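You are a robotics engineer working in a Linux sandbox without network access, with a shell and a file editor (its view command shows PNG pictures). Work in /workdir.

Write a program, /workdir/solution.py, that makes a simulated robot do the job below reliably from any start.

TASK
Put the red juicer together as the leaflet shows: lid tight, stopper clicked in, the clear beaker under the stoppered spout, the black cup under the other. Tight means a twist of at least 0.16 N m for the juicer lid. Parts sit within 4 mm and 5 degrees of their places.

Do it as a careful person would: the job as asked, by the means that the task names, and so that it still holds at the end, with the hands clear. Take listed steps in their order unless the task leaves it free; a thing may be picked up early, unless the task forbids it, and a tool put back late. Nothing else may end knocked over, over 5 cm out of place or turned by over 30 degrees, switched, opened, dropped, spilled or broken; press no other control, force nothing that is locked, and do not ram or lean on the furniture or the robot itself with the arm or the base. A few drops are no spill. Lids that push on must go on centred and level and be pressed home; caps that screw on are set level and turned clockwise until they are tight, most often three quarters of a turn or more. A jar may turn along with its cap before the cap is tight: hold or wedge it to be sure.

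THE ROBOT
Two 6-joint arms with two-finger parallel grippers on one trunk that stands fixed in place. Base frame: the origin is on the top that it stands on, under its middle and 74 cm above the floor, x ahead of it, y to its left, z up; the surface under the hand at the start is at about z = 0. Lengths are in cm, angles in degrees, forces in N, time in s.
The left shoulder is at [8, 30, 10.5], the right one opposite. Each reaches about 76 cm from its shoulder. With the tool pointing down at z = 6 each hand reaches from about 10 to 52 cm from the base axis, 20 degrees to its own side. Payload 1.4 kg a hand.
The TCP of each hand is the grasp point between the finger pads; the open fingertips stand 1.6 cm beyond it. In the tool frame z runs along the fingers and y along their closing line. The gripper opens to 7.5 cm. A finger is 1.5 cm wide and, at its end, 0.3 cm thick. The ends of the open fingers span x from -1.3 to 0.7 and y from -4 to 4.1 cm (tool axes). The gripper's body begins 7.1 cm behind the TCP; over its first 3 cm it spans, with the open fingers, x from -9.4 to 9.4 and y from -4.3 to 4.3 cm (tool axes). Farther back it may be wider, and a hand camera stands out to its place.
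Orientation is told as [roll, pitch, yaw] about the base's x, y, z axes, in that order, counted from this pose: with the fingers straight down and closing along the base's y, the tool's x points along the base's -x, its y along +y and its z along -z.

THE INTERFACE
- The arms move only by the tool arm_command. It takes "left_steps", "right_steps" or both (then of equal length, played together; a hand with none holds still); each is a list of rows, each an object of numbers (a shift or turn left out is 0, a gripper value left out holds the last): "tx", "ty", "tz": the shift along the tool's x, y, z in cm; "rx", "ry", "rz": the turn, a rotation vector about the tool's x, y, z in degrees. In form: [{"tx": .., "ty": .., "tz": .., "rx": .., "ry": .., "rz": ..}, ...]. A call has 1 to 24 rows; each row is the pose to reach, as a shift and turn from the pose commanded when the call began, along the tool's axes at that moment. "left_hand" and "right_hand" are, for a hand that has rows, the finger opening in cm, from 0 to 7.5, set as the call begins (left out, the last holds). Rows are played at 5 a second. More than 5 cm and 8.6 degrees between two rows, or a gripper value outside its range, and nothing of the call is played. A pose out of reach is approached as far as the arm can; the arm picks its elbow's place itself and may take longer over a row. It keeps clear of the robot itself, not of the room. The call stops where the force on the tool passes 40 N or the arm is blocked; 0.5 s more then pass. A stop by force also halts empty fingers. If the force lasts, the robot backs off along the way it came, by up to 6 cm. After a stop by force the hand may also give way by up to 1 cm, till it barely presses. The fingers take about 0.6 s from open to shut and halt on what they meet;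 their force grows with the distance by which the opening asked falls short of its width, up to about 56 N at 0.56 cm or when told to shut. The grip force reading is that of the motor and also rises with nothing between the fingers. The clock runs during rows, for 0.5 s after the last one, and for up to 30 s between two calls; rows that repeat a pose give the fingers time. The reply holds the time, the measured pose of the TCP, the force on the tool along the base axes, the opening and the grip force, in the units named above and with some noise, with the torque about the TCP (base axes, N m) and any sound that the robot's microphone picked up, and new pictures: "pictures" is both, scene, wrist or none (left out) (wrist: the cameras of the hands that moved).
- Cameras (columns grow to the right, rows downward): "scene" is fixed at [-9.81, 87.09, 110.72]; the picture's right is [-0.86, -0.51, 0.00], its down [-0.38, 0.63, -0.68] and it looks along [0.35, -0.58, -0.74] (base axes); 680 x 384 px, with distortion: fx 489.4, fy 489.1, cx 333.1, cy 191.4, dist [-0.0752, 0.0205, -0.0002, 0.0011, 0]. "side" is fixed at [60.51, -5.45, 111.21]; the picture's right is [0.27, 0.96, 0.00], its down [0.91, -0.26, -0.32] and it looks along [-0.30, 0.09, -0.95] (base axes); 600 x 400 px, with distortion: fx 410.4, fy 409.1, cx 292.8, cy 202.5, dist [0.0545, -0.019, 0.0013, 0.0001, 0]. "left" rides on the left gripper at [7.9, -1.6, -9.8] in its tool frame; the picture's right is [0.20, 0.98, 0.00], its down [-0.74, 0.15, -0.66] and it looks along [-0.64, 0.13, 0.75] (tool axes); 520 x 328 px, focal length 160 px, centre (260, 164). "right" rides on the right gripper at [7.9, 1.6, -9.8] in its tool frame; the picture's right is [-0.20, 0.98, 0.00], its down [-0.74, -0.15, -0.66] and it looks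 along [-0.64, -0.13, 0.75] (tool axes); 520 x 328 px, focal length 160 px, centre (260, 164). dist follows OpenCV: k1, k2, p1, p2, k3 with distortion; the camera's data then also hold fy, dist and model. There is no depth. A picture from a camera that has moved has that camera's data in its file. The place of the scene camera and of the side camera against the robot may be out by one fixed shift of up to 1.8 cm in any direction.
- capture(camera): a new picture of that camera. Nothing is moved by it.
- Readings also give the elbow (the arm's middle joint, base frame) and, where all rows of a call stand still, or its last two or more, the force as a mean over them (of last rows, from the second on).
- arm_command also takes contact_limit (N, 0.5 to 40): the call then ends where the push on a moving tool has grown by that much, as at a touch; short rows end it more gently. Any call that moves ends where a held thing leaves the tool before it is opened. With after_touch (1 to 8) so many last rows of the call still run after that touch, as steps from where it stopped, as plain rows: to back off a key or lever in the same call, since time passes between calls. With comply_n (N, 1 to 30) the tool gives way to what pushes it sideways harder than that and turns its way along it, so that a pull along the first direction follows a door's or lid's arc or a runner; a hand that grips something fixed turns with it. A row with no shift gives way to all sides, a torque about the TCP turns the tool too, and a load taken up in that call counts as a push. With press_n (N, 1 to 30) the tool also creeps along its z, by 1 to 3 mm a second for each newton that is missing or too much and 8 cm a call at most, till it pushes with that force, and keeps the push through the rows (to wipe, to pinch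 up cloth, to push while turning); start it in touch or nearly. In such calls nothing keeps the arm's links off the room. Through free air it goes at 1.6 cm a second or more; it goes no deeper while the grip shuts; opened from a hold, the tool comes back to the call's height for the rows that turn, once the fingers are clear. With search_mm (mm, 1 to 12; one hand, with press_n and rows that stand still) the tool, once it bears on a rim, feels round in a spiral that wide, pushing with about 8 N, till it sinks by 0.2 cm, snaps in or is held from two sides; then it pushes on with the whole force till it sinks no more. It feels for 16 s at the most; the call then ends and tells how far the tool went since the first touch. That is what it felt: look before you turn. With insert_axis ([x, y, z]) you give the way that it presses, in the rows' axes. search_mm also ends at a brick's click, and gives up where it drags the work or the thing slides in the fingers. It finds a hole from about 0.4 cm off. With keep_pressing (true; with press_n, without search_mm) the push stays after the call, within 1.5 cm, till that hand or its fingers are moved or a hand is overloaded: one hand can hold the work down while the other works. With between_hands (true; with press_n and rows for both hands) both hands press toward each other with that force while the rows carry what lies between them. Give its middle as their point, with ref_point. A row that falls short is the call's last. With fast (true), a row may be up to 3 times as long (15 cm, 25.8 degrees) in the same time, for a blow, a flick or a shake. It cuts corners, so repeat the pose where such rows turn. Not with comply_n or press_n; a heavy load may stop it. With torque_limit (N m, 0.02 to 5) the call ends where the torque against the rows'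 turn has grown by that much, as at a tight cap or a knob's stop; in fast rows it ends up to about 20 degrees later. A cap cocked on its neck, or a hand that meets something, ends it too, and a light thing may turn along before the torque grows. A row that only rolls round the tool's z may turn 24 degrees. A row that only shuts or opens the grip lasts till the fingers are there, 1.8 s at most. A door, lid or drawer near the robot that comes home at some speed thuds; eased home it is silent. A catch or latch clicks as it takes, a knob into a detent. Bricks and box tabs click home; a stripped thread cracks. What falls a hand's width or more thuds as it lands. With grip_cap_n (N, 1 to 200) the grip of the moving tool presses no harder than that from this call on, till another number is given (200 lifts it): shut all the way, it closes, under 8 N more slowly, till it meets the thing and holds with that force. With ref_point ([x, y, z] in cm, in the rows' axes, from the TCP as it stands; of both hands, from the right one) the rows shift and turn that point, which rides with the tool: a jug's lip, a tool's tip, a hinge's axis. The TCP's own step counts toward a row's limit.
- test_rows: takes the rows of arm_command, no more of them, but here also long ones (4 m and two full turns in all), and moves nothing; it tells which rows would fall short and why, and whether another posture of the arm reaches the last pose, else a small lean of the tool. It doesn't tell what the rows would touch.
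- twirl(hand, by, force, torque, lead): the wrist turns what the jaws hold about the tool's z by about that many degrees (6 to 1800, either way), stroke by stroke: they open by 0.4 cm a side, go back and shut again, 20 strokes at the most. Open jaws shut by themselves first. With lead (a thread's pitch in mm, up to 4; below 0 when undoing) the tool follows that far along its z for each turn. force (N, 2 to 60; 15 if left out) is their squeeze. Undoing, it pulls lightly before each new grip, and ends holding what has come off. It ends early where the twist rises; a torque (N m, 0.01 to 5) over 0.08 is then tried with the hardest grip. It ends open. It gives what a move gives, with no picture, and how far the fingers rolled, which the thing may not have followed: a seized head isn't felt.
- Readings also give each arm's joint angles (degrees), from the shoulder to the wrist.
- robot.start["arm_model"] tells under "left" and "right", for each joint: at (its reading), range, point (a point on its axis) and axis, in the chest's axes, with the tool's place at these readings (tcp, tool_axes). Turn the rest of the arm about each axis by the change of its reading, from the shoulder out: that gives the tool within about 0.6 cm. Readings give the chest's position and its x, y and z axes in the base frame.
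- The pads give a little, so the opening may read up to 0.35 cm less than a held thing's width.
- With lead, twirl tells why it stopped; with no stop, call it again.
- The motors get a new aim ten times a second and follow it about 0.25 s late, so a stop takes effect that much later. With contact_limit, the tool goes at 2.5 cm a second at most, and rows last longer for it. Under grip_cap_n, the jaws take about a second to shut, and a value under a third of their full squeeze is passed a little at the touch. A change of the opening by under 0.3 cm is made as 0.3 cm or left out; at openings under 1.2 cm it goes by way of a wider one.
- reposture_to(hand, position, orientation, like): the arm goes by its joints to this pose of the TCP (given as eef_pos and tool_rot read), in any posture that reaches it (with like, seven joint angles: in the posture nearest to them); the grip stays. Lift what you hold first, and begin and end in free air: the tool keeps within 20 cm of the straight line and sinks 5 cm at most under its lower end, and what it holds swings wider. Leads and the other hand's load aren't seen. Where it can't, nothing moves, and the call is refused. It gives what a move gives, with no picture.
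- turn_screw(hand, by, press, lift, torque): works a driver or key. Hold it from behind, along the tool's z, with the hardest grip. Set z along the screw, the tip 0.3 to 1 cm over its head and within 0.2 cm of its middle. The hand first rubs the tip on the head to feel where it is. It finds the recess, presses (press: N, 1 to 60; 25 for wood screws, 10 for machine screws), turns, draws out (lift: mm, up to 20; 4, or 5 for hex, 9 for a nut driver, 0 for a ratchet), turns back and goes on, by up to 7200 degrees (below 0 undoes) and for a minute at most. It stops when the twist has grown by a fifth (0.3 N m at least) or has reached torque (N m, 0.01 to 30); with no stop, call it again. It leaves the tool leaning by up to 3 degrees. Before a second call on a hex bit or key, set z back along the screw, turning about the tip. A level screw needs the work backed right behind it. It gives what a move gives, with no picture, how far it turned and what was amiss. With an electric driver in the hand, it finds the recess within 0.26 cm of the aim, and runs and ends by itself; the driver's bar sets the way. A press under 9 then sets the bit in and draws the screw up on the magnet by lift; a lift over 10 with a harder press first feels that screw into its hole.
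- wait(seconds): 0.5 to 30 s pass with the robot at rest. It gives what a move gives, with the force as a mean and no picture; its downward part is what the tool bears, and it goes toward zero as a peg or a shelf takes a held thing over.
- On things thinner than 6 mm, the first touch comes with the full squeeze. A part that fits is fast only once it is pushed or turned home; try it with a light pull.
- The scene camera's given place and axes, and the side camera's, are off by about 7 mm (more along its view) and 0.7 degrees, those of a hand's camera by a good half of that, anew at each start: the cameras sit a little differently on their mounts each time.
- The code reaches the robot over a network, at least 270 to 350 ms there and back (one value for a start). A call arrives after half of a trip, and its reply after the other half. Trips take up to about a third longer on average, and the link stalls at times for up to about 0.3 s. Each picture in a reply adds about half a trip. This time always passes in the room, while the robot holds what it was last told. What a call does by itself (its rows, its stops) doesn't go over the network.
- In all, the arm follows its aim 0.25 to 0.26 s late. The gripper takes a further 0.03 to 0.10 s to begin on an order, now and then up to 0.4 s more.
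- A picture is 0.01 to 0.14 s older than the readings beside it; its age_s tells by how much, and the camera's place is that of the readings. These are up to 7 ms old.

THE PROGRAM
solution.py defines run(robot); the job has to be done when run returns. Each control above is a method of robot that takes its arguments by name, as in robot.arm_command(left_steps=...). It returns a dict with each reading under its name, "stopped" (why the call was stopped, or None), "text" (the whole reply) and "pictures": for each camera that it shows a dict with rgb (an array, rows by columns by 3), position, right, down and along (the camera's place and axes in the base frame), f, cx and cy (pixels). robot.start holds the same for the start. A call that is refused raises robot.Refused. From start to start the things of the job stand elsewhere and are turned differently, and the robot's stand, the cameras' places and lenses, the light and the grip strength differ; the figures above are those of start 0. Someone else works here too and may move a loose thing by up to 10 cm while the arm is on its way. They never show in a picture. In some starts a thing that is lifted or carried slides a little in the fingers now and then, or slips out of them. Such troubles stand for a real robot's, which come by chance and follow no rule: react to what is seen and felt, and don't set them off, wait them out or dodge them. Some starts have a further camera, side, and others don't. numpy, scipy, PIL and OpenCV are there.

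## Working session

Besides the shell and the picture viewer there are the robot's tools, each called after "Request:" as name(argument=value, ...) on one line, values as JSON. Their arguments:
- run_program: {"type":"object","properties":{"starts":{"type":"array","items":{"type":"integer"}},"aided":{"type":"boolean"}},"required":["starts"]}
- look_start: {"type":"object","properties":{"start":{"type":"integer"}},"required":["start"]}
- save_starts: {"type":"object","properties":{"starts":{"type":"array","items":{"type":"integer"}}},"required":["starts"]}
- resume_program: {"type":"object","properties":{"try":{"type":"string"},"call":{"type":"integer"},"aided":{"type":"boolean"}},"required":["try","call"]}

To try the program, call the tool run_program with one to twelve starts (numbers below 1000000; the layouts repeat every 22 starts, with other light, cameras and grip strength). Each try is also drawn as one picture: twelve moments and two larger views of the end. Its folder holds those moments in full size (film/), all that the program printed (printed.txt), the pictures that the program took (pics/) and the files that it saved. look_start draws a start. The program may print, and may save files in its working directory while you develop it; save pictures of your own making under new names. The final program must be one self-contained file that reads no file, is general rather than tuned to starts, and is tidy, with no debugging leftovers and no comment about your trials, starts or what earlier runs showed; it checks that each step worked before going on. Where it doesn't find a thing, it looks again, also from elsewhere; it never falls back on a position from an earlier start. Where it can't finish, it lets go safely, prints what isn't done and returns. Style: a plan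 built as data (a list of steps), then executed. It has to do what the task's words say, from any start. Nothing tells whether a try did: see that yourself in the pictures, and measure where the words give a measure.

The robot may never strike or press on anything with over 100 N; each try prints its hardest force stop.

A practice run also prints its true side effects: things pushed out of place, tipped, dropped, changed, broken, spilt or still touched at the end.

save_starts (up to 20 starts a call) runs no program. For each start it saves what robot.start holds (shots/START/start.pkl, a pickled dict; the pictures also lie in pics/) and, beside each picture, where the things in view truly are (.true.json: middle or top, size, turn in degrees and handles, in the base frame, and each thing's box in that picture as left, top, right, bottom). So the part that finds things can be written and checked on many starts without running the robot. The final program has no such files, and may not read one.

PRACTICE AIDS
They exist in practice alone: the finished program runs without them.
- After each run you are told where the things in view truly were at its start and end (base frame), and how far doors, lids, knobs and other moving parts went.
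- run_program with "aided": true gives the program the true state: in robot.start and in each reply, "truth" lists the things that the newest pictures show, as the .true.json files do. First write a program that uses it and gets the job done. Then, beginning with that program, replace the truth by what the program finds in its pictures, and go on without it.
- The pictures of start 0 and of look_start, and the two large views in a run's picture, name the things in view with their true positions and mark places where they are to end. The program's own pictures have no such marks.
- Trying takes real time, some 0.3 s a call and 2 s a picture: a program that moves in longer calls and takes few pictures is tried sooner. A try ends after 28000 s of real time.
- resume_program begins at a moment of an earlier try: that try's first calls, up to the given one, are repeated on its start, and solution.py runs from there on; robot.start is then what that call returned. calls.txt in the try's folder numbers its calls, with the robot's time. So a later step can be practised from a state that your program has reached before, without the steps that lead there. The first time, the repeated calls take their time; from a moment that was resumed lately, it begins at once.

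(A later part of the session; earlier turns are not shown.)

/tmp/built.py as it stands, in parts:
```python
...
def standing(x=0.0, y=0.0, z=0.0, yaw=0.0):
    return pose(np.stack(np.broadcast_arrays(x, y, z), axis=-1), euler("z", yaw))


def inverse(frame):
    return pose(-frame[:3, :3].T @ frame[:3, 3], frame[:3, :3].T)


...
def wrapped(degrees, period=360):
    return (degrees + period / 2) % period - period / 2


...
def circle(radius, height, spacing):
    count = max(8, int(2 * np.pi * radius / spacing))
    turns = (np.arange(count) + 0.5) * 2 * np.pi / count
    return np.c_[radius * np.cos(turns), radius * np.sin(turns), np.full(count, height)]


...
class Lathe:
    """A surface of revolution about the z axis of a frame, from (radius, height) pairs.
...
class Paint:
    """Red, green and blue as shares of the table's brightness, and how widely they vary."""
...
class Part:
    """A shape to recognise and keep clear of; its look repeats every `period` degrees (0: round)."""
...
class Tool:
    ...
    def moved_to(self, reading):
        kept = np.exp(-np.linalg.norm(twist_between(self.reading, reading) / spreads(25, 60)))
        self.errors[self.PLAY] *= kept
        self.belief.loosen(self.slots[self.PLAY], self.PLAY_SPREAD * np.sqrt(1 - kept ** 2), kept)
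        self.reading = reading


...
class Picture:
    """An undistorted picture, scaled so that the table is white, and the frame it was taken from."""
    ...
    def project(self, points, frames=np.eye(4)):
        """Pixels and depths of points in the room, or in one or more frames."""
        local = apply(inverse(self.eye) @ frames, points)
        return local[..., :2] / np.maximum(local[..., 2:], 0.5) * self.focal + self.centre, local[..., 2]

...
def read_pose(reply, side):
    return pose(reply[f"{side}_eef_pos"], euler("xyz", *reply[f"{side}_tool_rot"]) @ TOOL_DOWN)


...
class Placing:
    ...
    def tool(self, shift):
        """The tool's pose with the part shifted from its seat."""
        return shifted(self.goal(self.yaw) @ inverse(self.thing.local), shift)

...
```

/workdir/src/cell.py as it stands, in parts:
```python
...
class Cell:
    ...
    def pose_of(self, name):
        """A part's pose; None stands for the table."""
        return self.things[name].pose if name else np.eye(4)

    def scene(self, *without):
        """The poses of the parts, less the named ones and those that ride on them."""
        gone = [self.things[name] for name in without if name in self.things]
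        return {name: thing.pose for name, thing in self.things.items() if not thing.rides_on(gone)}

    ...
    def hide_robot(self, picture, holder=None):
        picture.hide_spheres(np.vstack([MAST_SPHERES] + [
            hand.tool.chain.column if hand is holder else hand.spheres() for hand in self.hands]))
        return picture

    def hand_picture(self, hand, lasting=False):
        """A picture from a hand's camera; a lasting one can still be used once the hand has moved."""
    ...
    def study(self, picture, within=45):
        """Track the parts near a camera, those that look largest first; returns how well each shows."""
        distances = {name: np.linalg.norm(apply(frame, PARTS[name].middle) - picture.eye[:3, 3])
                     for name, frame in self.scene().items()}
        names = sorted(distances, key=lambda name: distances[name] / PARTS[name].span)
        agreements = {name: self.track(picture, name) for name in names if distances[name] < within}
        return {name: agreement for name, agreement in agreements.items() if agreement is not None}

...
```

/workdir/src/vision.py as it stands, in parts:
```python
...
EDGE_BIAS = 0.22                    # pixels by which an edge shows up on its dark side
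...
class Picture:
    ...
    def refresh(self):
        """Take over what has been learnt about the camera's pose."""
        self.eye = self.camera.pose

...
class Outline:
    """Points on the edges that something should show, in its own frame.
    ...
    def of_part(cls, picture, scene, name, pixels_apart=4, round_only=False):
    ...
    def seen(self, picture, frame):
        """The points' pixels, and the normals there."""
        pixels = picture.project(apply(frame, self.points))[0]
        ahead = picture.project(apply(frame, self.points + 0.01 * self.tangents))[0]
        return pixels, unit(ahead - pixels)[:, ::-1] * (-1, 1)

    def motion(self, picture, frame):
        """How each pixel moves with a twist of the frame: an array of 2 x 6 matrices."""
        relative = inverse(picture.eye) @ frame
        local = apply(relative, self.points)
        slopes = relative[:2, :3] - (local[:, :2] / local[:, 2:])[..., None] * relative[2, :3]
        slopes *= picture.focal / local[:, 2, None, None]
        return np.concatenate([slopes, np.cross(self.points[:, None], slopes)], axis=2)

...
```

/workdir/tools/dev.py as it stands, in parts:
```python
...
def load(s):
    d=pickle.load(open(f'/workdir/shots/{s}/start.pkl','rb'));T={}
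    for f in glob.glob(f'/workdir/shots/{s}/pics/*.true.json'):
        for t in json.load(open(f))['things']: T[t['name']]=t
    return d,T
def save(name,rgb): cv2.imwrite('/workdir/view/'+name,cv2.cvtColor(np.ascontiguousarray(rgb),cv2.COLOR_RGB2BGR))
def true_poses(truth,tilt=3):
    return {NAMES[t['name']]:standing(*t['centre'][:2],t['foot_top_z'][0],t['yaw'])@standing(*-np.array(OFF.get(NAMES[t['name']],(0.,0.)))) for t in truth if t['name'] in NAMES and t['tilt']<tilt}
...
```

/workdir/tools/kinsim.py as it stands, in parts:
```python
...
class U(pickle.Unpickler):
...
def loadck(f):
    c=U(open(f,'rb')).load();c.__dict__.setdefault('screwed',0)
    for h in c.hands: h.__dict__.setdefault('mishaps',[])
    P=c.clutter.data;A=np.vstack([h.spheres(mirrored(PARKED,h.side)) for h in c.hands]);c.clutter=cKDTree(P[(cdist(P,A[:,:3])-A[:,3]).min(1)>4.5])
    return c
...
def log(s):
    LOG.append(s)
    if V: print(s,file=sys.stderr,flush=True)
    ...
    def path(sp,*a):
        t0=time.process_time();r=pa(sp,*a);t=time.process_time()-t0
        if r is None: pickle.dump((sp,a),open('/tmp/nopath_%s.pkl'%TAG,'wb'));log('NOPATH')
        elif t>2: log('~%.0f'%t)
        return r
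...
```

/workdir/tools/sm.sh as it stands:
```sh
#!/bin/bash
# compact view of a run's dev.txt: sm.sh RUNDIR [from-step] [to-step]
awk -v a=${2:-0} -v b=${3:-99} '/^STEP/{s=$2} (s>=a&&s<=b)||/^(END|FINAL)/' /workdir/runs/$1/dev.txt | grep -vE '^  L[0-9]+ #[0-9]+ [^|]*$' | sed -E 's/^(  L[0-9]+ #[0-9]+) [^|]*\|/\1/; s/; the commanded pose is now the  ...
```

View /workdir/view/a.png

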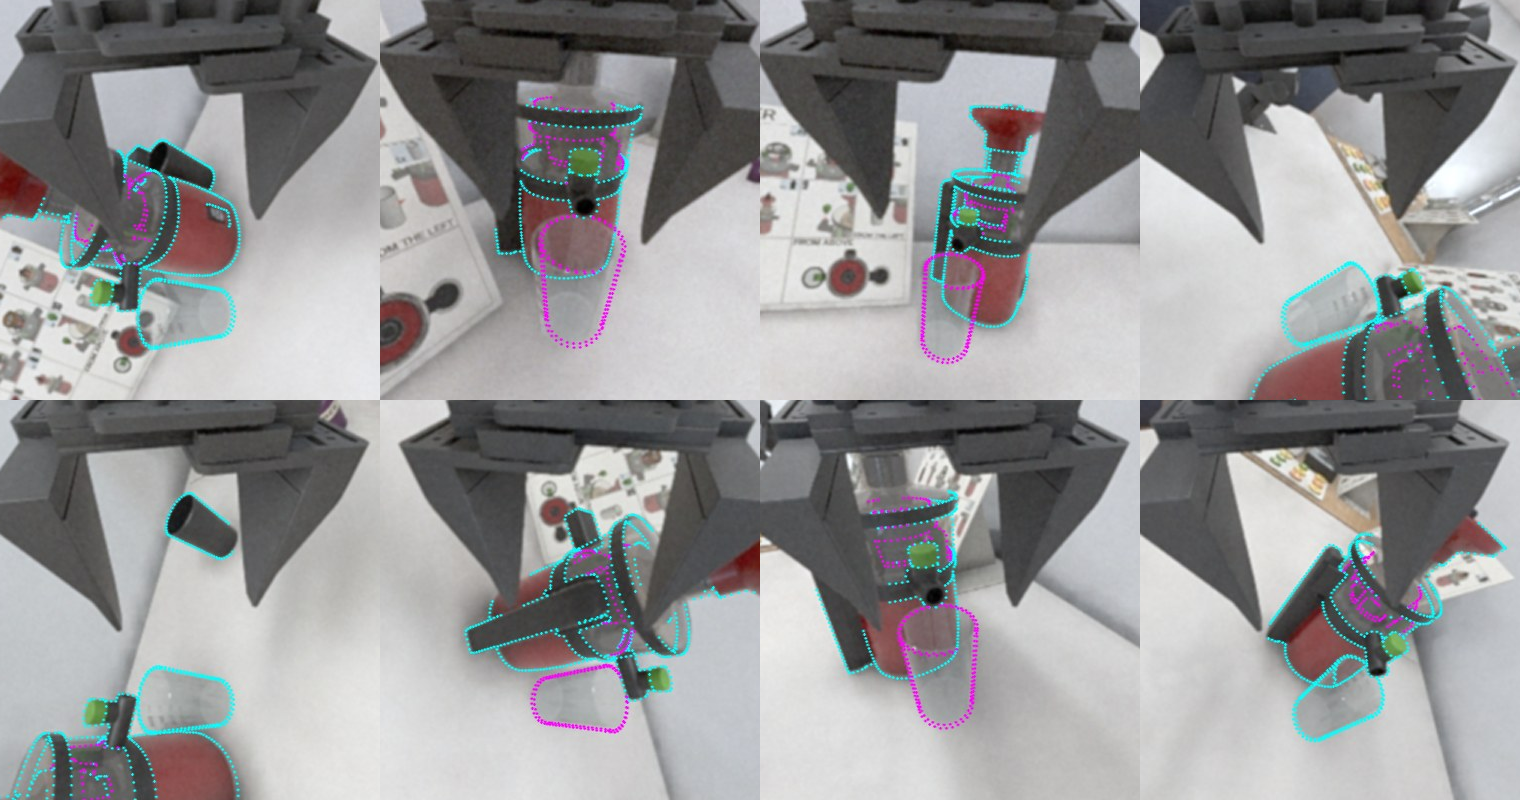

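```bash
cd /workdir && for s in 58 59; do awk '/^STEP 11/,/^STEP 12/' runs/026_start$s/dev.txt | grep -B2 -A0 -E "aim_again|placed" | grep -vE "^--" | grep -E "lower|placed|t[1-9] err" | sed -E 's/ (wip|str|aug|pus|hop|lid|sto|cup|dru)[0-9]+//g'| cut -c1-110 | head -12; done; ls runs/026_start59/pics | sed -n '1,6p'; cat runs/026_start59/pics/$(ls runs/026_start59/pics | grep json | tail -4 | head -1) | cut -c1-400
```

```text
  lower #359 h0.20 floor-2.0 off (0.11 -0.15) F (1 -2 3)
  L80 #362 bas54 bea56 | bea true(-10.9 -0.4 0.3) t3 err(-0.1 0.1 0.2) t2
  placed #378 bea true(-10.7 -0.3 0.0) t0 err(-0.3 0.1 -0.0) t0
  lower #398 h0.61 floor-2.0 off (-0.01 0.07) F (-0 -1 -0)
  L94 #401 bas63 bea45 | bea true(-11.1 -0.4 0.4) t3 err(0.2 0.4 0.3) t0
  placed #427 bea true(-11.5 -1.0 0.0) t0 err(-0.2 0.1 0.0) t0
  lower #448 h0.10 floor-2.0 off (0.15 0.20) F (-1 0 0)
  L115 #451 bas71 bea61 | bea true(-11.0 -0.1 0.0) t1 err(0.2 -0.0 0.1) t0
  placed #464 bea true(-11.0 0.1 0.0) t0 err(-0.1 -0.1 0.0) t0
  lower #490 h0.07 floor-2.0 off (0.24 0.14) F (-1 -1 1)
  L128 #493 bas76 bea56 | bea true(-11.0 -0.1 0.0) t1 err(0.1 -0.1 0.1) t0
  placed #509 bea true(-10.8 -0.1 0.0) t0 err(-0.1 0.0 0.0) t0
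  lower #375 h0.03 floor-2.0 off (0.42 -0.53) F (2 -2 2)
  L76 #378 bas81 bea70 | bea true(-11.0 0.2 0.0) t1 err(0.3 -0.0 0.1) t1
  placed #392 bea true(-11.3 0.0 0.0) t0 err(0.1 -0.2 0.0) t0
  lower #419 h0.13 floor-2.0 off (0.41 -0.48) F (0 -2 1)
  L92 #422 bas61 bea46 | bea true(-10.9 0.8 0.0) t2 err(0.2 -0.6 0.2) t0
  placed #438 bea true(-11.2 0.7 0.0) t0 err(0.1 -0.3 0.0) t0
  lower #457 h-0.05 floor-2.0 off (0.05 -0.24) F (-3 3 0)
  L104 #460 bas72 bea61 | bea true(-11.1 0.2 0.4) t1 err(0.3 -0.1 0.0) t0
  placed #475 bea true(-11.2 0.2 0.0) t0 err(0.1 -0.3 0.0) t0
  lower #496 h-0.11 floor-2.0 off (0.32 -0.49) F (0 -0 3)
  L118 #499 bas71 bea52 | bea true(-11.1 -0.9 0.0) t2 err(0.4 0.9 0.0) t1
  placed #520 bea true(-11.2 -1.0 0.0) t0 err(0.3 -0.0 0.0) t0
000_left.json
000_left.png
000_right.json
000_right.png
000_scene.json
000_scene.png
{"position": [-1.31, -76.86, 89.85], "right": [0.861, -0.5087, 0.0], "down": [-0.4039, -0.6836, -0.608], "along": [0.3093, 0.5234, -0.794], "f": 351.1, "cx": 333.1, "cy": 191.4, "fy": 350.9, "dist": [-0.0752, 0.0205, -0.0002, 0.0011, 0], "model": "radial", "age_s": 0.019}
```

```bash
cd /workdir && cat > tools/bk.py <<'E'
"""shadow replay of the beaker steps of aided runs -> /tmp/bk/*.pkl (cell without beaker, pictures, true pose in the base)"""
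import os
for k in('OPENBLAS_NUM_THREADS','OMP_NUM_THREADS'): os.environ[k]='1'
from kinsim import *
cv2.setNumThreads(1)
def captures(run):
    L=pickle.load(open(f'/workdir/runs/{run}/log.pkl','rb'));caps=[x[0] for x in L if x[1]=='capture']
    fs=sorted(glob.glob(f'/workdir/runs/{run}/pics/*.png'),key=lambda f:int(os.path.basename(f).split('_')[0]))
    return L,dict(zip(caps,fs[len(fs)-len(caps):]))
def data_of(f):
    d=json.load(open(f[:-4]+'.json'));d['rgb']=cv2.imread(f)[...,::-1];return d
def dump(run):
    c=loadck(f'/workdir/runs/{run}/ck11.pkl');n0=c.robot.n;T=dict(c.robot.truth);L,F=captures(run);pics=[];k=0;c.things.pop('beaker');c.things.pop('cup');last=None
    class R:
        def capture(s,camera): return {'pictures':{camera:data_of(F[n])}}
    c.robot=R()
    for h in c.hands: h.robot=c.robot
    def flush():
        nonlocal pics,k
        if sum(p.size[0]==520 for p in pics)>1:
            r=c.robot;c.robot=None
            for h in c.hands: h.robot=None
            pickle.dump((c,pics,last),open(f'/tmp/bk/{run}_{k}.pkl','wb'));k+=1;c.robot=r
            for h in c.hands: h.robot=r
        pics=[]
    for n,name,kw,r in L:
        if n<=n0: continue
        for t in r.get('truth') or []: T[t['name']]=t
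        if name=='arm_command':
            for h in c.hands: h.tool.moved_to(read_pose(r,h.side));h.opening=r[h.side+'_grip_width']
            if min(h.opening for h in c.hands)<1: flush()
        elif name=='capture':
            cam=kw['camera'];h=next((h for h in c.hands if h.side==cam),None)
            p=c.hand_picture(h,lasting=True) if h else c.hide_robot(Picture(data_of(F[n]),c.cameras[cam]));p.name='%s%d'%(cam,n)
            P=true_poses(T.values(),99);b=inverse(P['base'])@P['beaker']
            c.study(p,np.inf)
            if min(x.opening for x in c.hands)>7 and abs(b[0,3]+10.8)<2 and abs(b[1,3])<2: pics.append(p);last=b
    flush()
if __name__=='__main__':
    os.makedirs('/tmp/bk',exist_ok=True)
    for run in sys.argv[1:]: dump(run)
E
(tools/py tools/bk.py 026_start44 026_start46 026_start48 026_start58 026_start62 & tools/py tools/bk.py 026_start59 026_start63; wait) 2>&1 | tail -5; ls /tmp/bk | wc -l; du -sh /tmp/bk
```

```text
33
1.7G	/tmp/bk
```

```bash
cd /workdir && cat > /tmp/m.py <<'E'
from bk import *
import vision
def scoremap(c,p,F,S,gain):
    p.refresh();sc={**c.scene(),'beaker':F};o=Outline.of_part(p,sc,'beaker',2)
    if len(o.points)<10: return np.zeros(len(S))
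    px,nm=o.seen(p,F);M=o.motion(p,F)[:,:,:2]
    spots=px+np.einsum('nij,sj->sni',M,S)-EDGE_BIAS*nm
    a,b=(cv2.remap(p.image,*np.float32(spots+k*nm).transpose(2,0,1),cv2.INTER_CUBIC,borderMode=cv2.BORDER_REPLICATE) for k in (-.5,.5))
    rise=np.einsum('snc,nc->sn',b-a,o.contrasts/(o.contrasts**2).sum(1,keepdims=True))*gain
    return (rise/np.sqrt(1+rise**2))@o.weights
g=np.arange(-1.2,1.21,.06);S=np.stack(np.meshgrid(g,g,indexing='ij'),-1).reshape(-1,2)
rows=[];E=[]
for f in sorted(glob.glob('/tmp/bk/*.pkl')):
    c,pics,b=pickle.load(open(f,'rb'));F=c.pose_of('base')@standing(*b[:2,3])
    maps=[scoremap(c,p,F,S,3) for p in pics];hand=[m for m,p in zip(maps,pics) if p.size[0]==520];fixed=[m for m,p in zip(maps,pics) if p.size[0]!=520]
    e=[S[np.argmax(sum(x))] for x in (hand[:2],hand,fixed,maps)];E.append(e)
    print(f[17:-4],len(hand),*[fm(x,2) for x in e])
    if len(rows)<0: pass
E=np.array(E);print(E.mean(0),E.std(0))
E
tools/py /tmp/m.py
```

```text
44_0 2 (-1.20 -1.20) (-1.20 -1.20) (-0.54 -0.06) (-0.54 -0.06)
46_0 2 (0.18 0.06) (0.18 0.06) (0.66 -0.18) (0.18 0.06)
46_1 2 (0.00 -0.24) (0.00 -0.24) (-0.60 -1.08) (-0.24 -0.54)
46_2 3 (0.12 0.18) (0.00 0.00) (-0.42 0.42) (0.00 -0.06)
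58_0 2 (-0.24 -0.12) (-0.24 -0.12) (-0.42 0.12) (-0.42 0.06)
58_1 5 (-0.30 0.00) (-0.24 -0.06) (-0.42 0.12) (-0.36 0.06)
58_2 2 (-0.24 -0.06) (-0.24 -0.06) (-0.36 0.12) (-0.36 0.06)
58_3 2 (-0.12 -0.18) (-0.12 -0.18) (-0.36 0.06) (-0.30 0.00)
58_4 2 (-0.06 -0.12) (-0.06 -0.12) (-0.36 0.06) (-0.24 -0.06)
59_0 2 (0.06 -0.18) (0.06 -0.18) (0.06 -0.42) (-0.06 -0.30)
59_1 2 (0.06 -0.12) (0.06 -0.12) (0.48 -0.36) (0.00 -0.18)
59_2 3 (0.00 -0.18) (0.00 -0.18) (0.00 -0.36) (-0.06 -0.24)
59_3 4 (0.18 -0.30) (0.18 -0.30) (0.00 -0.42) (0.12 -0.36)
59_4 2 (-0.06 -0.18) (-0.06 -0.18) (0.00 -0.36) (-0.06 -0.24)
59_5 2 (0.00 -0.24) (0.00 -0.24) (0.00 -0.36) (0.00 -0.30)
59_6 2 (0.06 -0.48) (0.06 -0.48) (-0.06 -0.36) (0.06 -0.42)
62_0 3 (0.00 -0.06) (-0.06 -0.06) (-0.30 0.00) (-0.06 -0.06)
63_0 2 (-0.18 -0.42) (-0.18 -0.42) (-0.48 -0.48) (-0.24 -0.54)
63_1 4 (-0.06 -0.06) (0.00 -0.06) (-0.36 -0.18) (0.00 -0.06)
63_10 5 (-0.24 -0.12) (-0.18 -0.06) (-0.48 -0.24) (-0.30 -0.12)
63_11 3 (-0.12 0.00) (-0.12 0.00) (-0.42 -0.30) (-0.18 0.00)
63_12 4 (-0.12 -0.06) (-0.06 0.00) (-0.42 -0.06) (-0.18 -0.12)
63_13 4 (-0.18 0.00) (-0.12 0.00) (-0.36 0.06) (-0.24 0.00)
63_14 3 (-0.18 0.00) (-0.12 0.00) (-0.42 -0.12) (-0.30 -0.06)
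63_15 4 (-0.18 -0.06) (-0.18 -0.06) (-0.48 -0.06) (-0.30 -0.06)
63_2 4 (-0.06 -0.12) (0.00 -0.12) (-0.36 -0.24) (-0.12 -0.18)
63_3 4 (-0.06 -0.18) (0.00 -0.12) (-0.36 0.24) (-0.18 -0.12)
63_4 3 (-0.12 -0.06) (-0.06 -0.06) (-0.42 -0.36) (-0.18 -0.06)
63_5 3 (-0.12 -0.06) (-0.12 0.00) (-0.42 -0.06) (-0.24 -0.06)
63_6 2 (-0.12 -0.06) (-0.12 -0.06) (-0.42 -0.06) (-0.18 -0.06)
63_7 4 (-0.18 0.00) (-0.12 0.00) (-0.36 -0.12) (-0.24 -0.06)
63_8 5 (-0.24 -0.18) (-0.18 -0.12) (-0.42 -0.30) (-0.30 -0.18)
63_9 3 (-0.12 -0.06) (-0.06 -0.06) (-0.30 -0.06) (-0.24 -0.06)
[[-0.12 -0.15]
 [-0.1  -0.15]
 [-0.28 -0.16]
 [-0.17 -0.13]] [[0.23 0.23]
 [0.22 0.22]
 [0.27 0.27]
 [0.16 0.16]]
```

```bash
cd /workdir && cat > /tmp/z.py <<'E'
from bk import *
ims=[]
for tag in sys.argv[1:]:
    c,pics,b=pickle.load(open('/tmp/bk/026_start%s.pkl'%tag,'rb'));F=c.pose_of('base')@standing(*b[:2,3]);row=[]
    for p in ([q for q in pics if q.size[0]==520][:2]+[q for q in pics if q.size[0]!=520][:2]):
        p.refresh();sc={**c.scene(),'beaker':F};P=p.project(PARTS['beaker'].skin,F)[0];m=(P.max(0)+P.min(0))/2;z=370/(np.ptp(P,axis=0).max()*1.15)
        A=np.array([[z,0,190-z*m[0]],[0,z,190-z*m[1]]]);im=cv2.warpAffine(np.uint8(np.clip((p.image-.35)*330,0,255)),A,(380,380),flags=cv2.INTER_CUBIC)
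        o=Outline.of_part(p,sc,'beaker',30)
        if len(o.points):
            px,nm=o.seen(p,F)
            for q in (px@A[:,:2].T+A[:,2])[::2]: cv2.circle(im,np.int32(q*4),5,(0,0,255),-1,cv2.LINE_AA,2)
        cv2.putText(im,tag+' '+p.name,(4,14),0,.5,(255,120,0));row.append(im)
    ims.append(np.hstack(row+[row[0]*0]*(4-len(row))))
save('a.png',np.vstack(ims))
E
tools/py /tmp/z.py 44_0 58_0 63_0
```

```text
(no output)
```

View /workdir/view/a.png

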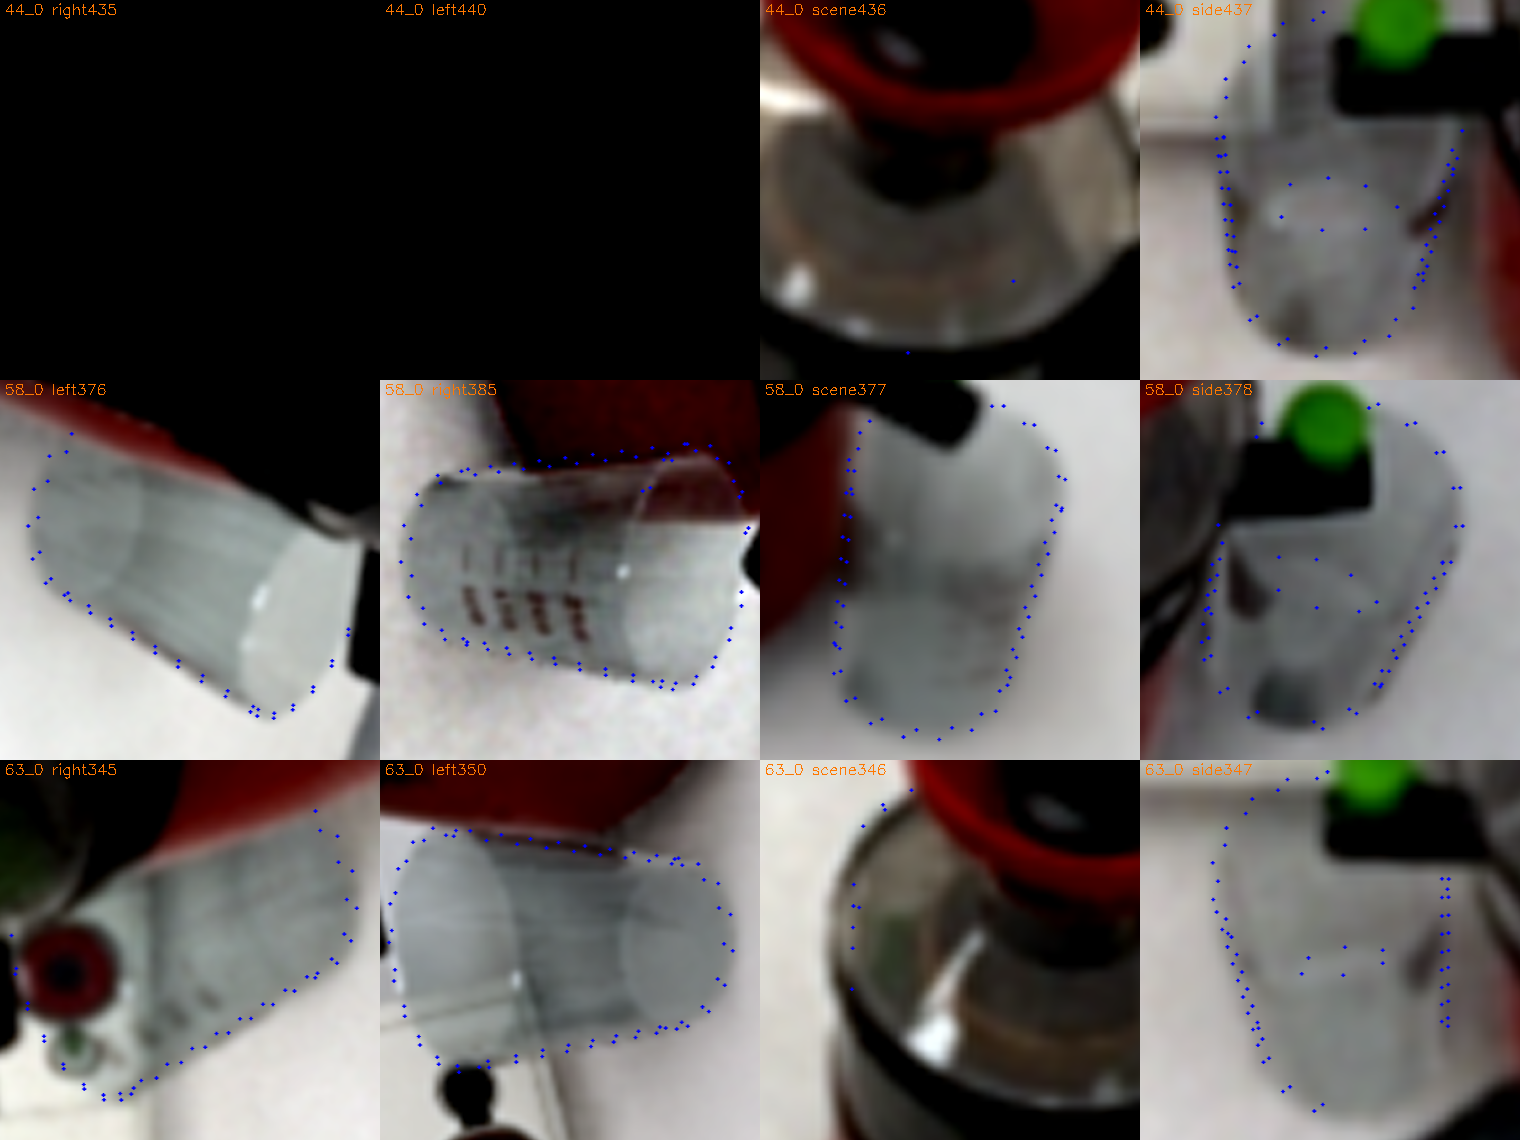

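```bash
cd /workdir && cat > /tmp/m.py <<'E'
from bk import *
import vision,parts
def scoremap(c,p,F,S,gain):
    p.refresh();sc={**c.scene(),'beaker':F};o=Outline.of_part(p,sc,'beaker',2)
    if len(o.points)<10: return np.zeros(len(S))
    px,nm=o.seen(p,F);M=o.motion(p,F)[:,:,:2]
    spots=px+np.einsum('nij,sj->sni',M,S)-EDGE_BIAS*nm
    a,b=(cv2.remap(p.image,*np.float32(spots+k*nm).transpose(2,0,1),cv2.INTER_CUBIC,borderMode=cv2.BORDER_REPLICATE) for k in (-.5,.5))
    rise=np.einsum('snc,nc->sn',b-a,o.contrasts/(o.contrasts**2).sum(1,keepdims=True))*gain
    return (rise/np.sqrt(1+rise**2))@o.weights
g=np.arange(-1.,1.01,.05);S=np.stack(np.meshgrid(g,g,indexing='ij'),-1).reshape(-1,2)
def model(op,dr=0,h=10.5,col=.8):
    P=Paint((col,col+.02,col+.01),.12,.022,op);return Part([Lathe(P,(0,0),(2.98+dr,0),(3.5+dr,h))])
V={'two':PARTS['beaker'],'one.45':model(.45),'one.45-':model(.45,-.07),'one.3c.6':model(.3,0,col=.6),'one.45+':model(.45,.07)}
E={k:[] for k in V};tags=[]
for f in sorted(glob.glob('/tmp/bk/*.pkl'))[1:]:
    c,pics,b=pickle.load(open(f,'rb'));F=c.pose_of('base')@standing(*b[:2,3]);tags.append(f[17:19])
    for k,m in V.items():
        PARTS['beaker']=m
        maps=[scoremap(c,p,F,S,3) for p in pics];hand=[m for m,p in zip(maps,pics) if p.size[0]==520];fixed=[m for m,p in zip(maps,pics) if p.size[0]!=520]
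        E[k].append([S[np.argmax(sum(x))] for x in (hand[:2],hand,fixed,maps)])
tags=np.array(tags)
for k in V:
    e=np.array(E[k]);print(k,'mean',fm(e.mean(0),2),'sd',fm(e.std(0),2))
    print('    ',*['%s%s'%(t,fm(e[tags==t,1].mean(0),2)) for t in np.unique(tags)],'max %.2f'%np.linalg.norm(e[:,1],axis=1).max())
E
tools/py /tmp/m.py
```

```text
two mean (-0.08 -0.10 -0.07 -0.11 -0.26 -0.16 -0.16 -0.14) sd (0.12 0.12 0.11 0.11 0.27 0.27 0.14 0.15)
     46(0.07 -0.03) 58(-0.17 -0.10) 59(0.05 -0.24) 62(-0.05 -0.05) 63(-0.11 -0.07) max 0.45
one.45 mean (-0.07 -0.05 -0.07 -0.07 -0.17 -0.09 -0.12 -0.09) sd (0.12 0.14 0.10 0.13 0.26 0.21 0.13 0.09)
     46(0.05 0.07) 58(-0.19 -0.26) 59(-0.01 -0.08) 62(-0.20 -0.25) 63(-0.08 -0.02) max 0.54
one.45- mean (-0.07 -0.09 -0.06 -0.08 -0.25 -0.08 -0.14 -0.12) sd (0.11 0.12 0.10 0.11 0.18 0.24 0.13 0.12)
     46(0.05 0.03) 58(-0.16 -0.10) 59(0.01 -0.15) 62(-0.05 0.00) 63(-0.09 -0.07) max 0.45
one.3c.6 mean (-0.09 -0.07 -0.08 -0.10 -0.15 -0.08 -0.12 -0.12) sd (0.12 0.14 0.11 0.13 0.24 0.21 0.12 0.10)
     46(0.07 0.05) 58(-0.19 -0.23) 59(-0.02 -0.10) 62(-0.20 -0.30) 63(-0.08 -0.07) max 0.58
one.45+ mean (-0.06 -0.05 -0.05 -0.05 -0.12 -0.00 -0.07 -0.04) sd (0.13 0.20 0.13 0.20 0.25 0.20 0.14 0.13)
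     46(0.08 0.10) 58(-0.17 -0.38) 59(-0.03 -0.03) 62(-0.20 -0.25) 63(-0.04 0.04) max 0.85
```

```bash
cd /workdir && W=120 tools/sm.sh 026_start48 5 5 | grep -vE "escape|transfer" | head -44; W=120 tools/sm.sh 026_start60 5 5 | grep -vE "escape" | head -30
```

```text
STEP 5 fit auger call 132 sim277 real546 cpu76
  squeeze #144 auger 2.07
  L29 #147 aug true(-5.1 16.9 2.9) t0 err(0.1 0.1 0.1) t0
  L30 #149 aug true(0.6 -0.1 21.8) t2 err(-0.0 0.0 0.2) t2
  lower #158 h1.38 floor-1.2 off (0.13 -0.36) F (1 0 2)
   find_key #165 h0.39
  lower #168 h0.84 floor-1.2 off (0.25 -0.19) F (-0 -0 -1)
Could not put the auger in: the fingers did not close on the auger.
 let_go #171
  inspected #178 aug true(0.0 -0.0 13.1) t0 err(0.1 0.1 0.9) t1
Could not put the auger in: the fingers did not close on the auger.
 let_go #190
  squeeze #202 auger 1.87
  L43 #204 aug true(0.4 0.1 21.2) t1 err(-0.4 -1.4 -0.2) t5
  L44 #206 aug true(1.7 0.5 20.7) t4 err(-1.6 -0.4 0.2) t1
  lower #218 h1.69 floor-1.2 off (0.30 -0.24) F (2 -1 2)
   find_key #232 h1.70
  lower #236 h1.54 floor-1.2 off (0.18 -0.11) F (-3 3 -2)
Could not put the auger in: the fingers did not close on the auger.
 let_go #239
  inspected #242 aug true(0.0 0.1 13.1) t0 err(-0.0 -0.2 0.0) t0
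   = aug true(0.0 0.1 13.1) t0 err(-0.0 -0.2 0.0) t0
FINAL dru0.06 wip0.17 str0.17 aug0.13 lid0.21 hop0.10 pus0.22 sto0.08 bea0.14 cup0.08
END done call 476 sim895 real1787 cpu131 MB282
STEP 5 fit auger call 283 sim725 real1446 cpu276
 transfer #285 auger left tilt60 from (32 54 -0) to drum
  squeeze #293 auger 2.07
  L64 #296 aug true(46.1 14.2 3.0) t0 err(0.1 -0.1 0.1) t0
  L65 #298 aug true(-0.4 0.7 20.5) t2 err(0.1 -0.1 0.1) t1
  lower #310 h1.39 floor-1.2 off (0.20 -0.22) F (0 -0 2)
   find_key #314 h0.70
  lower #317 h0.83 floor-1.2 off (0.38 -0.22) F (0 0 1)
Could not put the auger in: the fingers did not close on the auger.
 let_go #320
  inspected #333 aug true(-0.0 0.0 13.1) t0 err(0.1 -0.1 0.7) t1
 transfer #335 auger left tilt55 from (48 9 14) to drum
Could not put the auger in: the fingers did not close on the auger.
 let_go #345
Could not put the auger in: no grip takes the auger to its place.
 let_go #349
Could not put the auger in: no grip takes the auger to its place.
 let_go #351
FINAL dru0.14 !!wip(0.1 0.1 0.0)y-7 t0 str0.14 aug0.12 !!lid(-17.7 8.0 -19.0)y0 t0 !!hop(-22.5 -4.1 -5.5)y0 t0 !!pus(-27
END GAVE UP at 5 put the auger in call 353 sim837 real1683 cpu287 MB371
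```

```bash
cd /workdir && cat > /tmp/l.py <<'E'
from bk import *
run,a,b=sys.argv[1],int(sys.argv[2]),int(sys.argv[3])
L=pickle.load(open(f'runs/{run}/log.pkl','rb'))
for n,name,kw,r in L:
    if a<=n<=b:
        t=[x for x in r.get('truth') or [] if x['name']=='juicer base']
        if name=='arm_command':
            s='left' if 'left_steps' in kw else 'right'
            if len(sys.argv)>4 and r[s+'_grip_width']>float(sys.argv[4]): continue
            R=read_pose(r,s);row=kw[s+'_steps'][-1]
            print(n,s[0],len(kw[s+'_steps']),'cmd',fm(R[:3,:3]@[row[k] for k in('tx','ty','tz')],1),'at',fm(R[:3,3],1),fm(r[s+'_tool_rot']),'F',fm(r[s+'_force']),'Mz%.1f'%r[s+'_moment'][2],'w%.1f'%r[s+'_grip_width'],r['stopped'] or '')
        elif t and len(sys.argv)<5: print(n,kw['camera'],t[0]['centre'],t[0]['yaw'],t[0]['tilt'])
E
tools/py /tmp/l.py 026_start60 20 160 3.5 | head -32; grep -E "reach|inspected" runs/026_start60/dev.txt | head -0; tools/py /tmp/l.py 026_start48 20 45 3.5
```

```text
30 l 2 cmd (0.0 0.0 0.0) at (48.3 4.7 17.4) (8 -71 -57) F (1 0 2) Mz-0.2 w2.2 
31 l 10 cmd (-9.2 -0.2 -1.5) at (45.0 3.6 17.3) (32 -67 -99) F (8 3 -1) Mz0.2 w2.2 
32 l 4 cmd (4.6 3.6 0.6) at (45.8 4.2 17.2) (28 -68 -92) F (2 2 0) Mz-0.1 w2.2 
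41 l 2 cmd (0.0 0.0 0.0) at (47.8 4.5 17.3) (10 -71 -75) F (-1 -0 0) Mz-0.2 w2.2 
42 l 6 cmd (-4.2 -0.8 -0.5) at (46.5 4.2 17.2) (20 -69 -93) F (7 0 -0) Mz0.0 w2.2 
43 l 3 cmd (2.7 1.7 0.2) at (47.3 4.6 17.2) (14 -70 -85) F (4 1 0) Mz-0.0 w2.2 
56 l 2 cmd (0.0 0.0 0.0) at (35.6 9.8 8.3) (2 -16 -42) F (-2 0 0) Mz0.0 w2.1 
57 l 5 cmd (0.1 0.0 3.0) at (35.6 9.9 10.8) (2 -16 -42) F (-2 0 -2) Mz0.0 w2.1 
59 l 24 cmd (-45.8 7.0 4.7) at (30.6 53.3 26.5) (11 -40 24) F (-2 -0 -1) Mz-0.1 w2.1 
60 l 6 cmd (-4.8 -4.3 -14.3) at (31.3 53.6 11.3) (4 -16 28) F (1 1 -0) Mz-0.0 w2.1 
61 l 3 cmd (0.0 0.1 -0.2) at (31.2 53.6 11.1) (4 -16 28) F (-1 0 -1) Mz-0.0 w2.1 
62 l 1 cmd (0.1 0.1 0.0) at (31.2 53.7 11.0) (5 -16 28) F (-4 -2 -3) Mz0.0 w2.1 
63 l 1 cmd (0.1 0.0 0.2) at (31.3 53.8 11.1) (5 -16 27) F (-1 -2 -3) Mz0.0 w2.1 
64 l 1 cmd (-0.0 -0.1 0.0) at (31.4 53.7 11.1) (4 -16 27) F (-0 -0 -1) Mz0.0 w2.1 
65 l 1 cmd (-0.1 -0.0 0.0) at (31.4 53.7 11.1) (4 -16 27) F (1 0 -1) Mz0.0 w2.1 
66 l 3 cmd (-0.1 -0.0 -1.0) at (31.1 53.5 10.1) (4 -16 27) F (2 1 -0) Mz0.0 w2.1 
67 l 3 cmd (0.1 0.2 -1.0) at (31.2 53.8 9.3) (4 -16 28) F (2 1 0) Mz0.1 w2.1 
68 l 3 cmd (0.0 -0.1 -1.0) at (31.3 53.6 8.3) (4 -16 28) F (-3 -2 -2) Mz-0.0 w2.1 
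69 l 3 cmd (-0.1 0.1 -0.6) at (31.3 53.7 8.2) (4 -16 28) F (-1 -0 3) Mz0.0 w2.1 
70 l 2 cmd (-0.1 -0.1 0.7) at (31.3 53.7 8.3) (5 -16 28) F (0 1 -1) Mz0.0 w2.1 
82 l 2 cmd (0.0 0.0 0.0) at (47.7 4.4 17.1) (7 -60 -78) F (0 0 -0) Mz-0.2 w2.2 
83 l 11 cmd (-9.7 4.3 -1.4) at (41.3 7.0 16.9) (22 -57 -102) F (12 -5 -1) Mz0.2 w2.2 
84 l 3 cmd (4.0 0.8 0.6) at (41.9 7.2 16.9) (22 -57 -101) F (3 -0 -0) Mz0.0 w2.2 
94 l 2 cmd (0.0 0.0 0.0) at (44.1 5.4 16.9) (7 -59 -92) F (0 -0 0) Mz-0.3 w2.2 
95 l 7 cmd (-4.9 -0.2 -0.5) at (42.4 5.5 17.2) (18 -59 -99) F (9 -3 0) Mz-0.1 w2.2 
96 l 2 cmd (3.1 0.3 0.5) at (42.9 5.7 17.1) (16 -60 -96) F (1 -0 1) Mz0.0 w2.2 
108 l 2 cmd (0.0 0.0 0.0) at (44.2 5.3 17.0) (7 -59 -88) F (-0 -0 0) Mz-0.2 w2.2 
109 l 7 cmd (-5.0 -0.2 -0.4) at (42.3 5.9 17.3) (17 -60 -93) F (12 -2 -0) Mz-0.1 w2.2 
110 l 2 cmd (3.1 0.7 0.7) at (42.9 6.1 17.2) (15 -60 -90) F (4 -0 -0) Mz-0.1 w2.2 
123 l 2 cmd (0.0 0.0 0.0) at (44.0 5.8 16.8) (6 -59 -84) F (-2 1 1) Mz0.2 w2.2 
124 l 7 cmd (-5.0 -0.3 -0.2) at (42.2 6.1 17.1) (16 -60 -89) F (10 -1 -4) Mz-0.0 w2.2 
125 l 2 cmd (3.1 0.8 0.1) at (42.8 6.4 17.1) (14 -60 -85) F (7 -2 -0) Mz-0.0 w2.2 
34 l 2 cmd (0.0 0.0 0.0) at (48.8 -8.1 17.8) (-30 -80 25) F (-1 2 0) Mz-0.3 w2.2 
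35 l 19 cmd (3.7 14.0 0.6) at (35.5 -1.1 17.8) (1 -82 -81) F (-3 -2 -3) Mz0.4 w2.2 
36 l 2 cmd (-0.6 -0.2 -0.2) at (35.5 -1.2 17.7) (1 -82 -80) F (-1 -4 0) Mz0.2 w2.2 
42 l 24 cmd (-16.0 -16.0 0.4) at (38.5 24.9 17.0) (-23 -52 84) F (2 -1 2) Mz-0.1 w2.4 
43 l 4 cmd (5.6 -1.8 -7.6) at (44.8 22.1 10.4) (-9 -58 74) F (-4 3 -2) Mz-0.1 w2.4 
45 l 3 cmd (-0.0 -0.3 -0.6) at (45.0 21.7 9.8) (-8 -59 73) F (2 0 -0) Mz-0.0 w2.4 
```

```bash
cd /workdir && for s in 44 46 48 58 59 60 62 63; do echo "$s $(grep -E '^   = (dru|wip)' runs/026_start$s/dev.txt | tr '\n' ' ' | sed 's/   = //g')"; done; cat > /tmp/w.py <<'E'
from bk import *
for run in sys.argv[1:]:
    L=pickle.load(open(f'runs/{run}/log.pkl','rb'));last=None;o=[]
    for n,name,kw,r in L:
        T={x['name']:x for x in r.get('truth') or []}
        if all(k in T for k in('wiper frame','juicer drum','juicer base')) and T['wiper frame']['centre'][2]>15 and T['wiper frame']['centre'][2]<16:
            v=(round(wrapped(T['wiper frame']['yaw']-T['juicer base']['yaw'],180)),round(wrapped(T['juicer drum']['yaw']-T['juicer base']['yaw'])))
            if v!=last: o.append('#%d%s'%(n,v));last=v
    print(run,*o)
E
tools/py /tmp/w.py 026_start{44,46,48,58,59,60,62,63}; W=130 tools/sm.sh 026_start60 3 3 | grep -v escape
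```

```text
44 dru true(-0.1 -0.0 12.5) y-1 t0 err(-0.0 0.1 0.0) y2 t1 wip true(0.0 0.0 13.1) y-4 t0 err(-0.1 -0.1 0.1) y2 t0 
46 dru true(0.1 0.1 12.5) y0 t0 err(-0.0 -0.1 0.0) y0 t0 wip true(0.0 0.1 13.1) y-1 t0 err(0.0 -0.1 0.0) y0 t0 
48 dru true(-0.1 0.1 12.5) y0 t0 err(0.1 -0.1 0.0) y-1 t0 wip true(0.1 0.1 13.1) y-1 t0 err(-0.2 -0.0 -0.0) y-0 t0 
58 dru true(-0.1 0.0 12.5) y0 t0 err(0.1 -0.0 0.0) y-0 t0 wip true(-0.0 0.1 13.1) y-1 t0 err(0.0 -0.0 0.0) y1 t0 
59 dru true(-0.1 0.1 12.5) y0 t0 err(0.0 -0.1 -0.0) y0 t0 wip true(0.1 0.0 13.1) y0 t0 err(-0.1 0.1 -0.0) y0 t0 
60 dru true(-0.1 -0.0 12.5) y0 t0 err(0.1 0.0 0.0) y0 t0 wip true(0.1 0.1 13.1) y0 t0 err(-0.0 -0.2 -0.0) y-0 t0 
62 dru true(0.1 -0.0 12.5) y0 t0 err(-0.1 0.0 0.1) y-0 t0 wip true(0.1 -0.1 13.1) y0 t0 err(0.0 -0.0 0.0) y-0 t0 
63 dru true(-0.1 0.1 12.5) y0 t0 err(0.1 -0.1 0.0) y0 t0 wip true(0.1 0.0 13.1) y4 t0 err(-0.2 0.0 0.0) y-2 t1 
026_start44 #105(-4, -1) #209(-3, 1) #211(-3, 0) #222(-4, 0) #223(-4, -1) #242(-3, 1) #243(-5, -1) #245(-4, -1) #250(-5, -1) #358(-4, -1)
026_start46 #96(-2, -1) #97(-1, -1) #240(0, -1) #254(0, 0) #255(-1, -1) #263(-2, -2) #264(-1, -1) #277(-2, -2) #279(-1, -1) #283(-2, -2) #292(-1, -1) #293(-2, -2) #297(0, 0) #304(-1, -1) #307(-1, -2) #308(-2, -2) #309(-1, -1) #313(-2, -2) #319(-1, -1) #323(-2, -2) #331(-1, -1) #332(-2, -2) #339(-1, -1) #340(-2, -2) #345(-1, -1) #349(-2, -2) #350(-1, -1) #362(0, 0) #363(-1, -1) #364(-2, -2) #365(-1, -1) #470(0, 0)
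026_start48 #97(-1, 0) #215(0, 0) #227(-1, 0) #228(-2, 0) #278(-3, -1) #293(-2, 0) #294(-3, -1) #295(-4, -2) #377(-4, -1) #379(-3, -1)
026_start58 #94(-1, -1) #215(-2, -2) #229(-1, -1) #230(-2, -2) #234(-2, -1) #235(-2, -2) #326(-1, -1)
026_start59 #83(0, 0) #188(-1, -1) #192(-1, -2) #198(-1, -1) #206(-2, -2) #209(-1, -2) #210(-2, -2) #218(-1, -2) #219(-2, -2) #246(-1, -1) #247(-1, -2) #248(-2, -2)
026_start60 #251(0, -1) #279(-1, 0) #282(-2, -1) #345(-3, 1) #347(-6, 1)
026_start62 #126(0, 0) #215(-1, 0) #229(0, 0) #230(-1, -1) #238(-1, 0) #242(-1, -1) #296(0, 0)
026_start63 #79(4, 1) #169(4, 0) #179(3, 0) #191(2, -1)
STEP 3 fit wiper call 215 sim558 real955 cpu266
 transfer #217 wiper left tilt50 from (14 52 0) to drum
  squeeze #224 wiper 0.24
  L49 #226 wip true(43.9 32.2 2.5) y-20 t2 err(0.1 -0.0 0.3) y0 t2
  L50 #229 wip true(0.2 0.0 21.3) y1 t1 err(0.0 0.0 0.1) y-0 t1
  lower #234 h6.86 floor0.8 off (0.14 -0.17) F (2 -2 3)
  STOP #236 stopped in row 2 (left hand): it sank and bears again, or is held from two sides
  feel #236 5.0 [('stopped', 'stopped in row 2 (left hand): it sank and bears again, or is held from two sides'), ('the left tool 
  lower #237 h6.69 floor0.8 off (0.23 -0.34) F (-2 1 0)
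  L51 #240 wip true(-0.1 0.2 19.6) y0 t2 err(0.1 -0.1 0.2) y-0 t1
   aim_again #244 h7.56
  lower #246 h6.74 floor0.8 off (0.07 -0.24) F (0 -0 3)
  feel #248 6.0 [('the left tool went since the first touch', [-1.1, 0.58, -5.93])]
  lower #248 h0.69 floor0.8 off (-0.69 0.28) F (1 -0 1)
  inspected #252 wip true(0.1 0.1 13.1) y0 t0 err(-0.0 -0.2 -0.0) y-0 t0
   = wip true(0.1 0.1 13.1) y0 t0 err(-0.0 -0.2 -0.0) y-0 t0
FINAL dru0.14 !!wip(0.1 0.1 0.0)y-7 t0 str0.14 aug0.12 !!lid(-17.7 8.0 -19.0)y0 t0 !!hop(-22.5 -4.1 -5.5)y0 t0 !!pus(-27.2 8.6 -2.
END GAVE UP at 5 put the auger in call 353 sim837 real1683 cpu287 MB371
```

```bash
cd /workdir && for s in 44 63; do W=130 tools/sm.sh 026_start$s 3 3 | grep -vE "escape|STOP|FINAL|END|STEP"; done; for s in 44 46 48 58 59 60 62 63; do echo $s $(awk '/^STEP/{printf "%s:%d ", $2, (n=$(NF-3))-p; p=n} /  feel/{printf "f "} /aim_again/{printf "a "}' runs/026_start$s/dev.txt); done
```

```text
 transfer #85 wiper left tilt55 from (21 32 -0) to drum
  squeeze #92 wiper 0.29
  L18 #94 wip true(-37.5 -23.8 2.8) y-7 t1 err(0.8 -1.4 0.1) y2 t1
  L19 #96 wip true(-0.2 -0.4 20.6) y-2 t0 err(-0.1 -0.1 0.1) y3 t0
  lower #101 h6.36 floor1.2 off (0.24 -0.06) F (-0 -1 3)
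  feel #103 5.0 [('the left tool went since the first touch', [0.18, -0.38, -5.43])]
  lower #103 h0.51 floor1.2 off (-0.10 -0.22) F (-2 2 2)
  inspected #107 wip true(0.0 0.0 13.1) y-4 t0 err(-0.1 -0.1 0.1) y2 t0
   = wip true(0.0 0.0 13.1) y-4 t0 err(-0.1 -0.1 0.1) y2 t0
 transfer #53 wiper right tilt45 from (19 23 0) to drum
  squeeze #62 wiper 0.25
  L12 #65 wip true(-38.7 -23.9 2.9) y-10 t1 err(0.1 -0.3 0.2) y-0 t1
  L13 #68 wip true(0.4 -0.2 21.1) y0 t1 err(-0.1 0.1 0.2) y-0 t1
  lower #77 h0.80 floor0.6 off (-0.02 -0.03) F (1 0 0)
  inspected #81 wip true(0.1 0.0 13.1) y4 t0 err(-0.2 0.0 0.0) y-2 t1
   = wip true(0.1 0.0 13.1) y4 t0 err(-0.2 0.0 0.0) y-2 t1
44 0:0 1:24 2:24 f 3:35 f 4:24 5:34 6:45 f 7:27 8:42 9:27 10:35 11:44 a 12:41 a 13:40
46 0:0 1:24 2:13 3:34 f 4:27 5:32 6:86 7:28 8:129 f a 9:41 10:34 f 11:40 a a 12:90 a 13:40 a
48 0:0 1:24 2:15 3:34 4:26 5:33 6:110 7:25 8:37 9:30 10:27 11:32 a 12:39 a 13:39
58 0:0 1:24 2:14 3:28 4:30 5:28 6:37 7:46 8:32 9:30 10:33 f 11:39 a a a a 12:168 a 13:65
59 0:0 1:24 2:0 3:32 4:29 5:29 6:41 7:26 8:43 f a 9:37 10:31 11:64 a a a a a 12:205 a a 13:72
60 0:0 1:24 2:142 3:49 f a f 4:37 f 5:31
62 0:0 1:24 2:0 3:61 f a 4:43 5:27 6:35 f 7:30 8:47 f a 9:36 10:35 f 11:39 a 12:45 a 13:41
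63 0:0 1:24 2:0 3:27 4:30 5:27 6:31 f 7:32 8:39 9:26 10:29 11:42 a a a a a a a a a a a a a a a a
```

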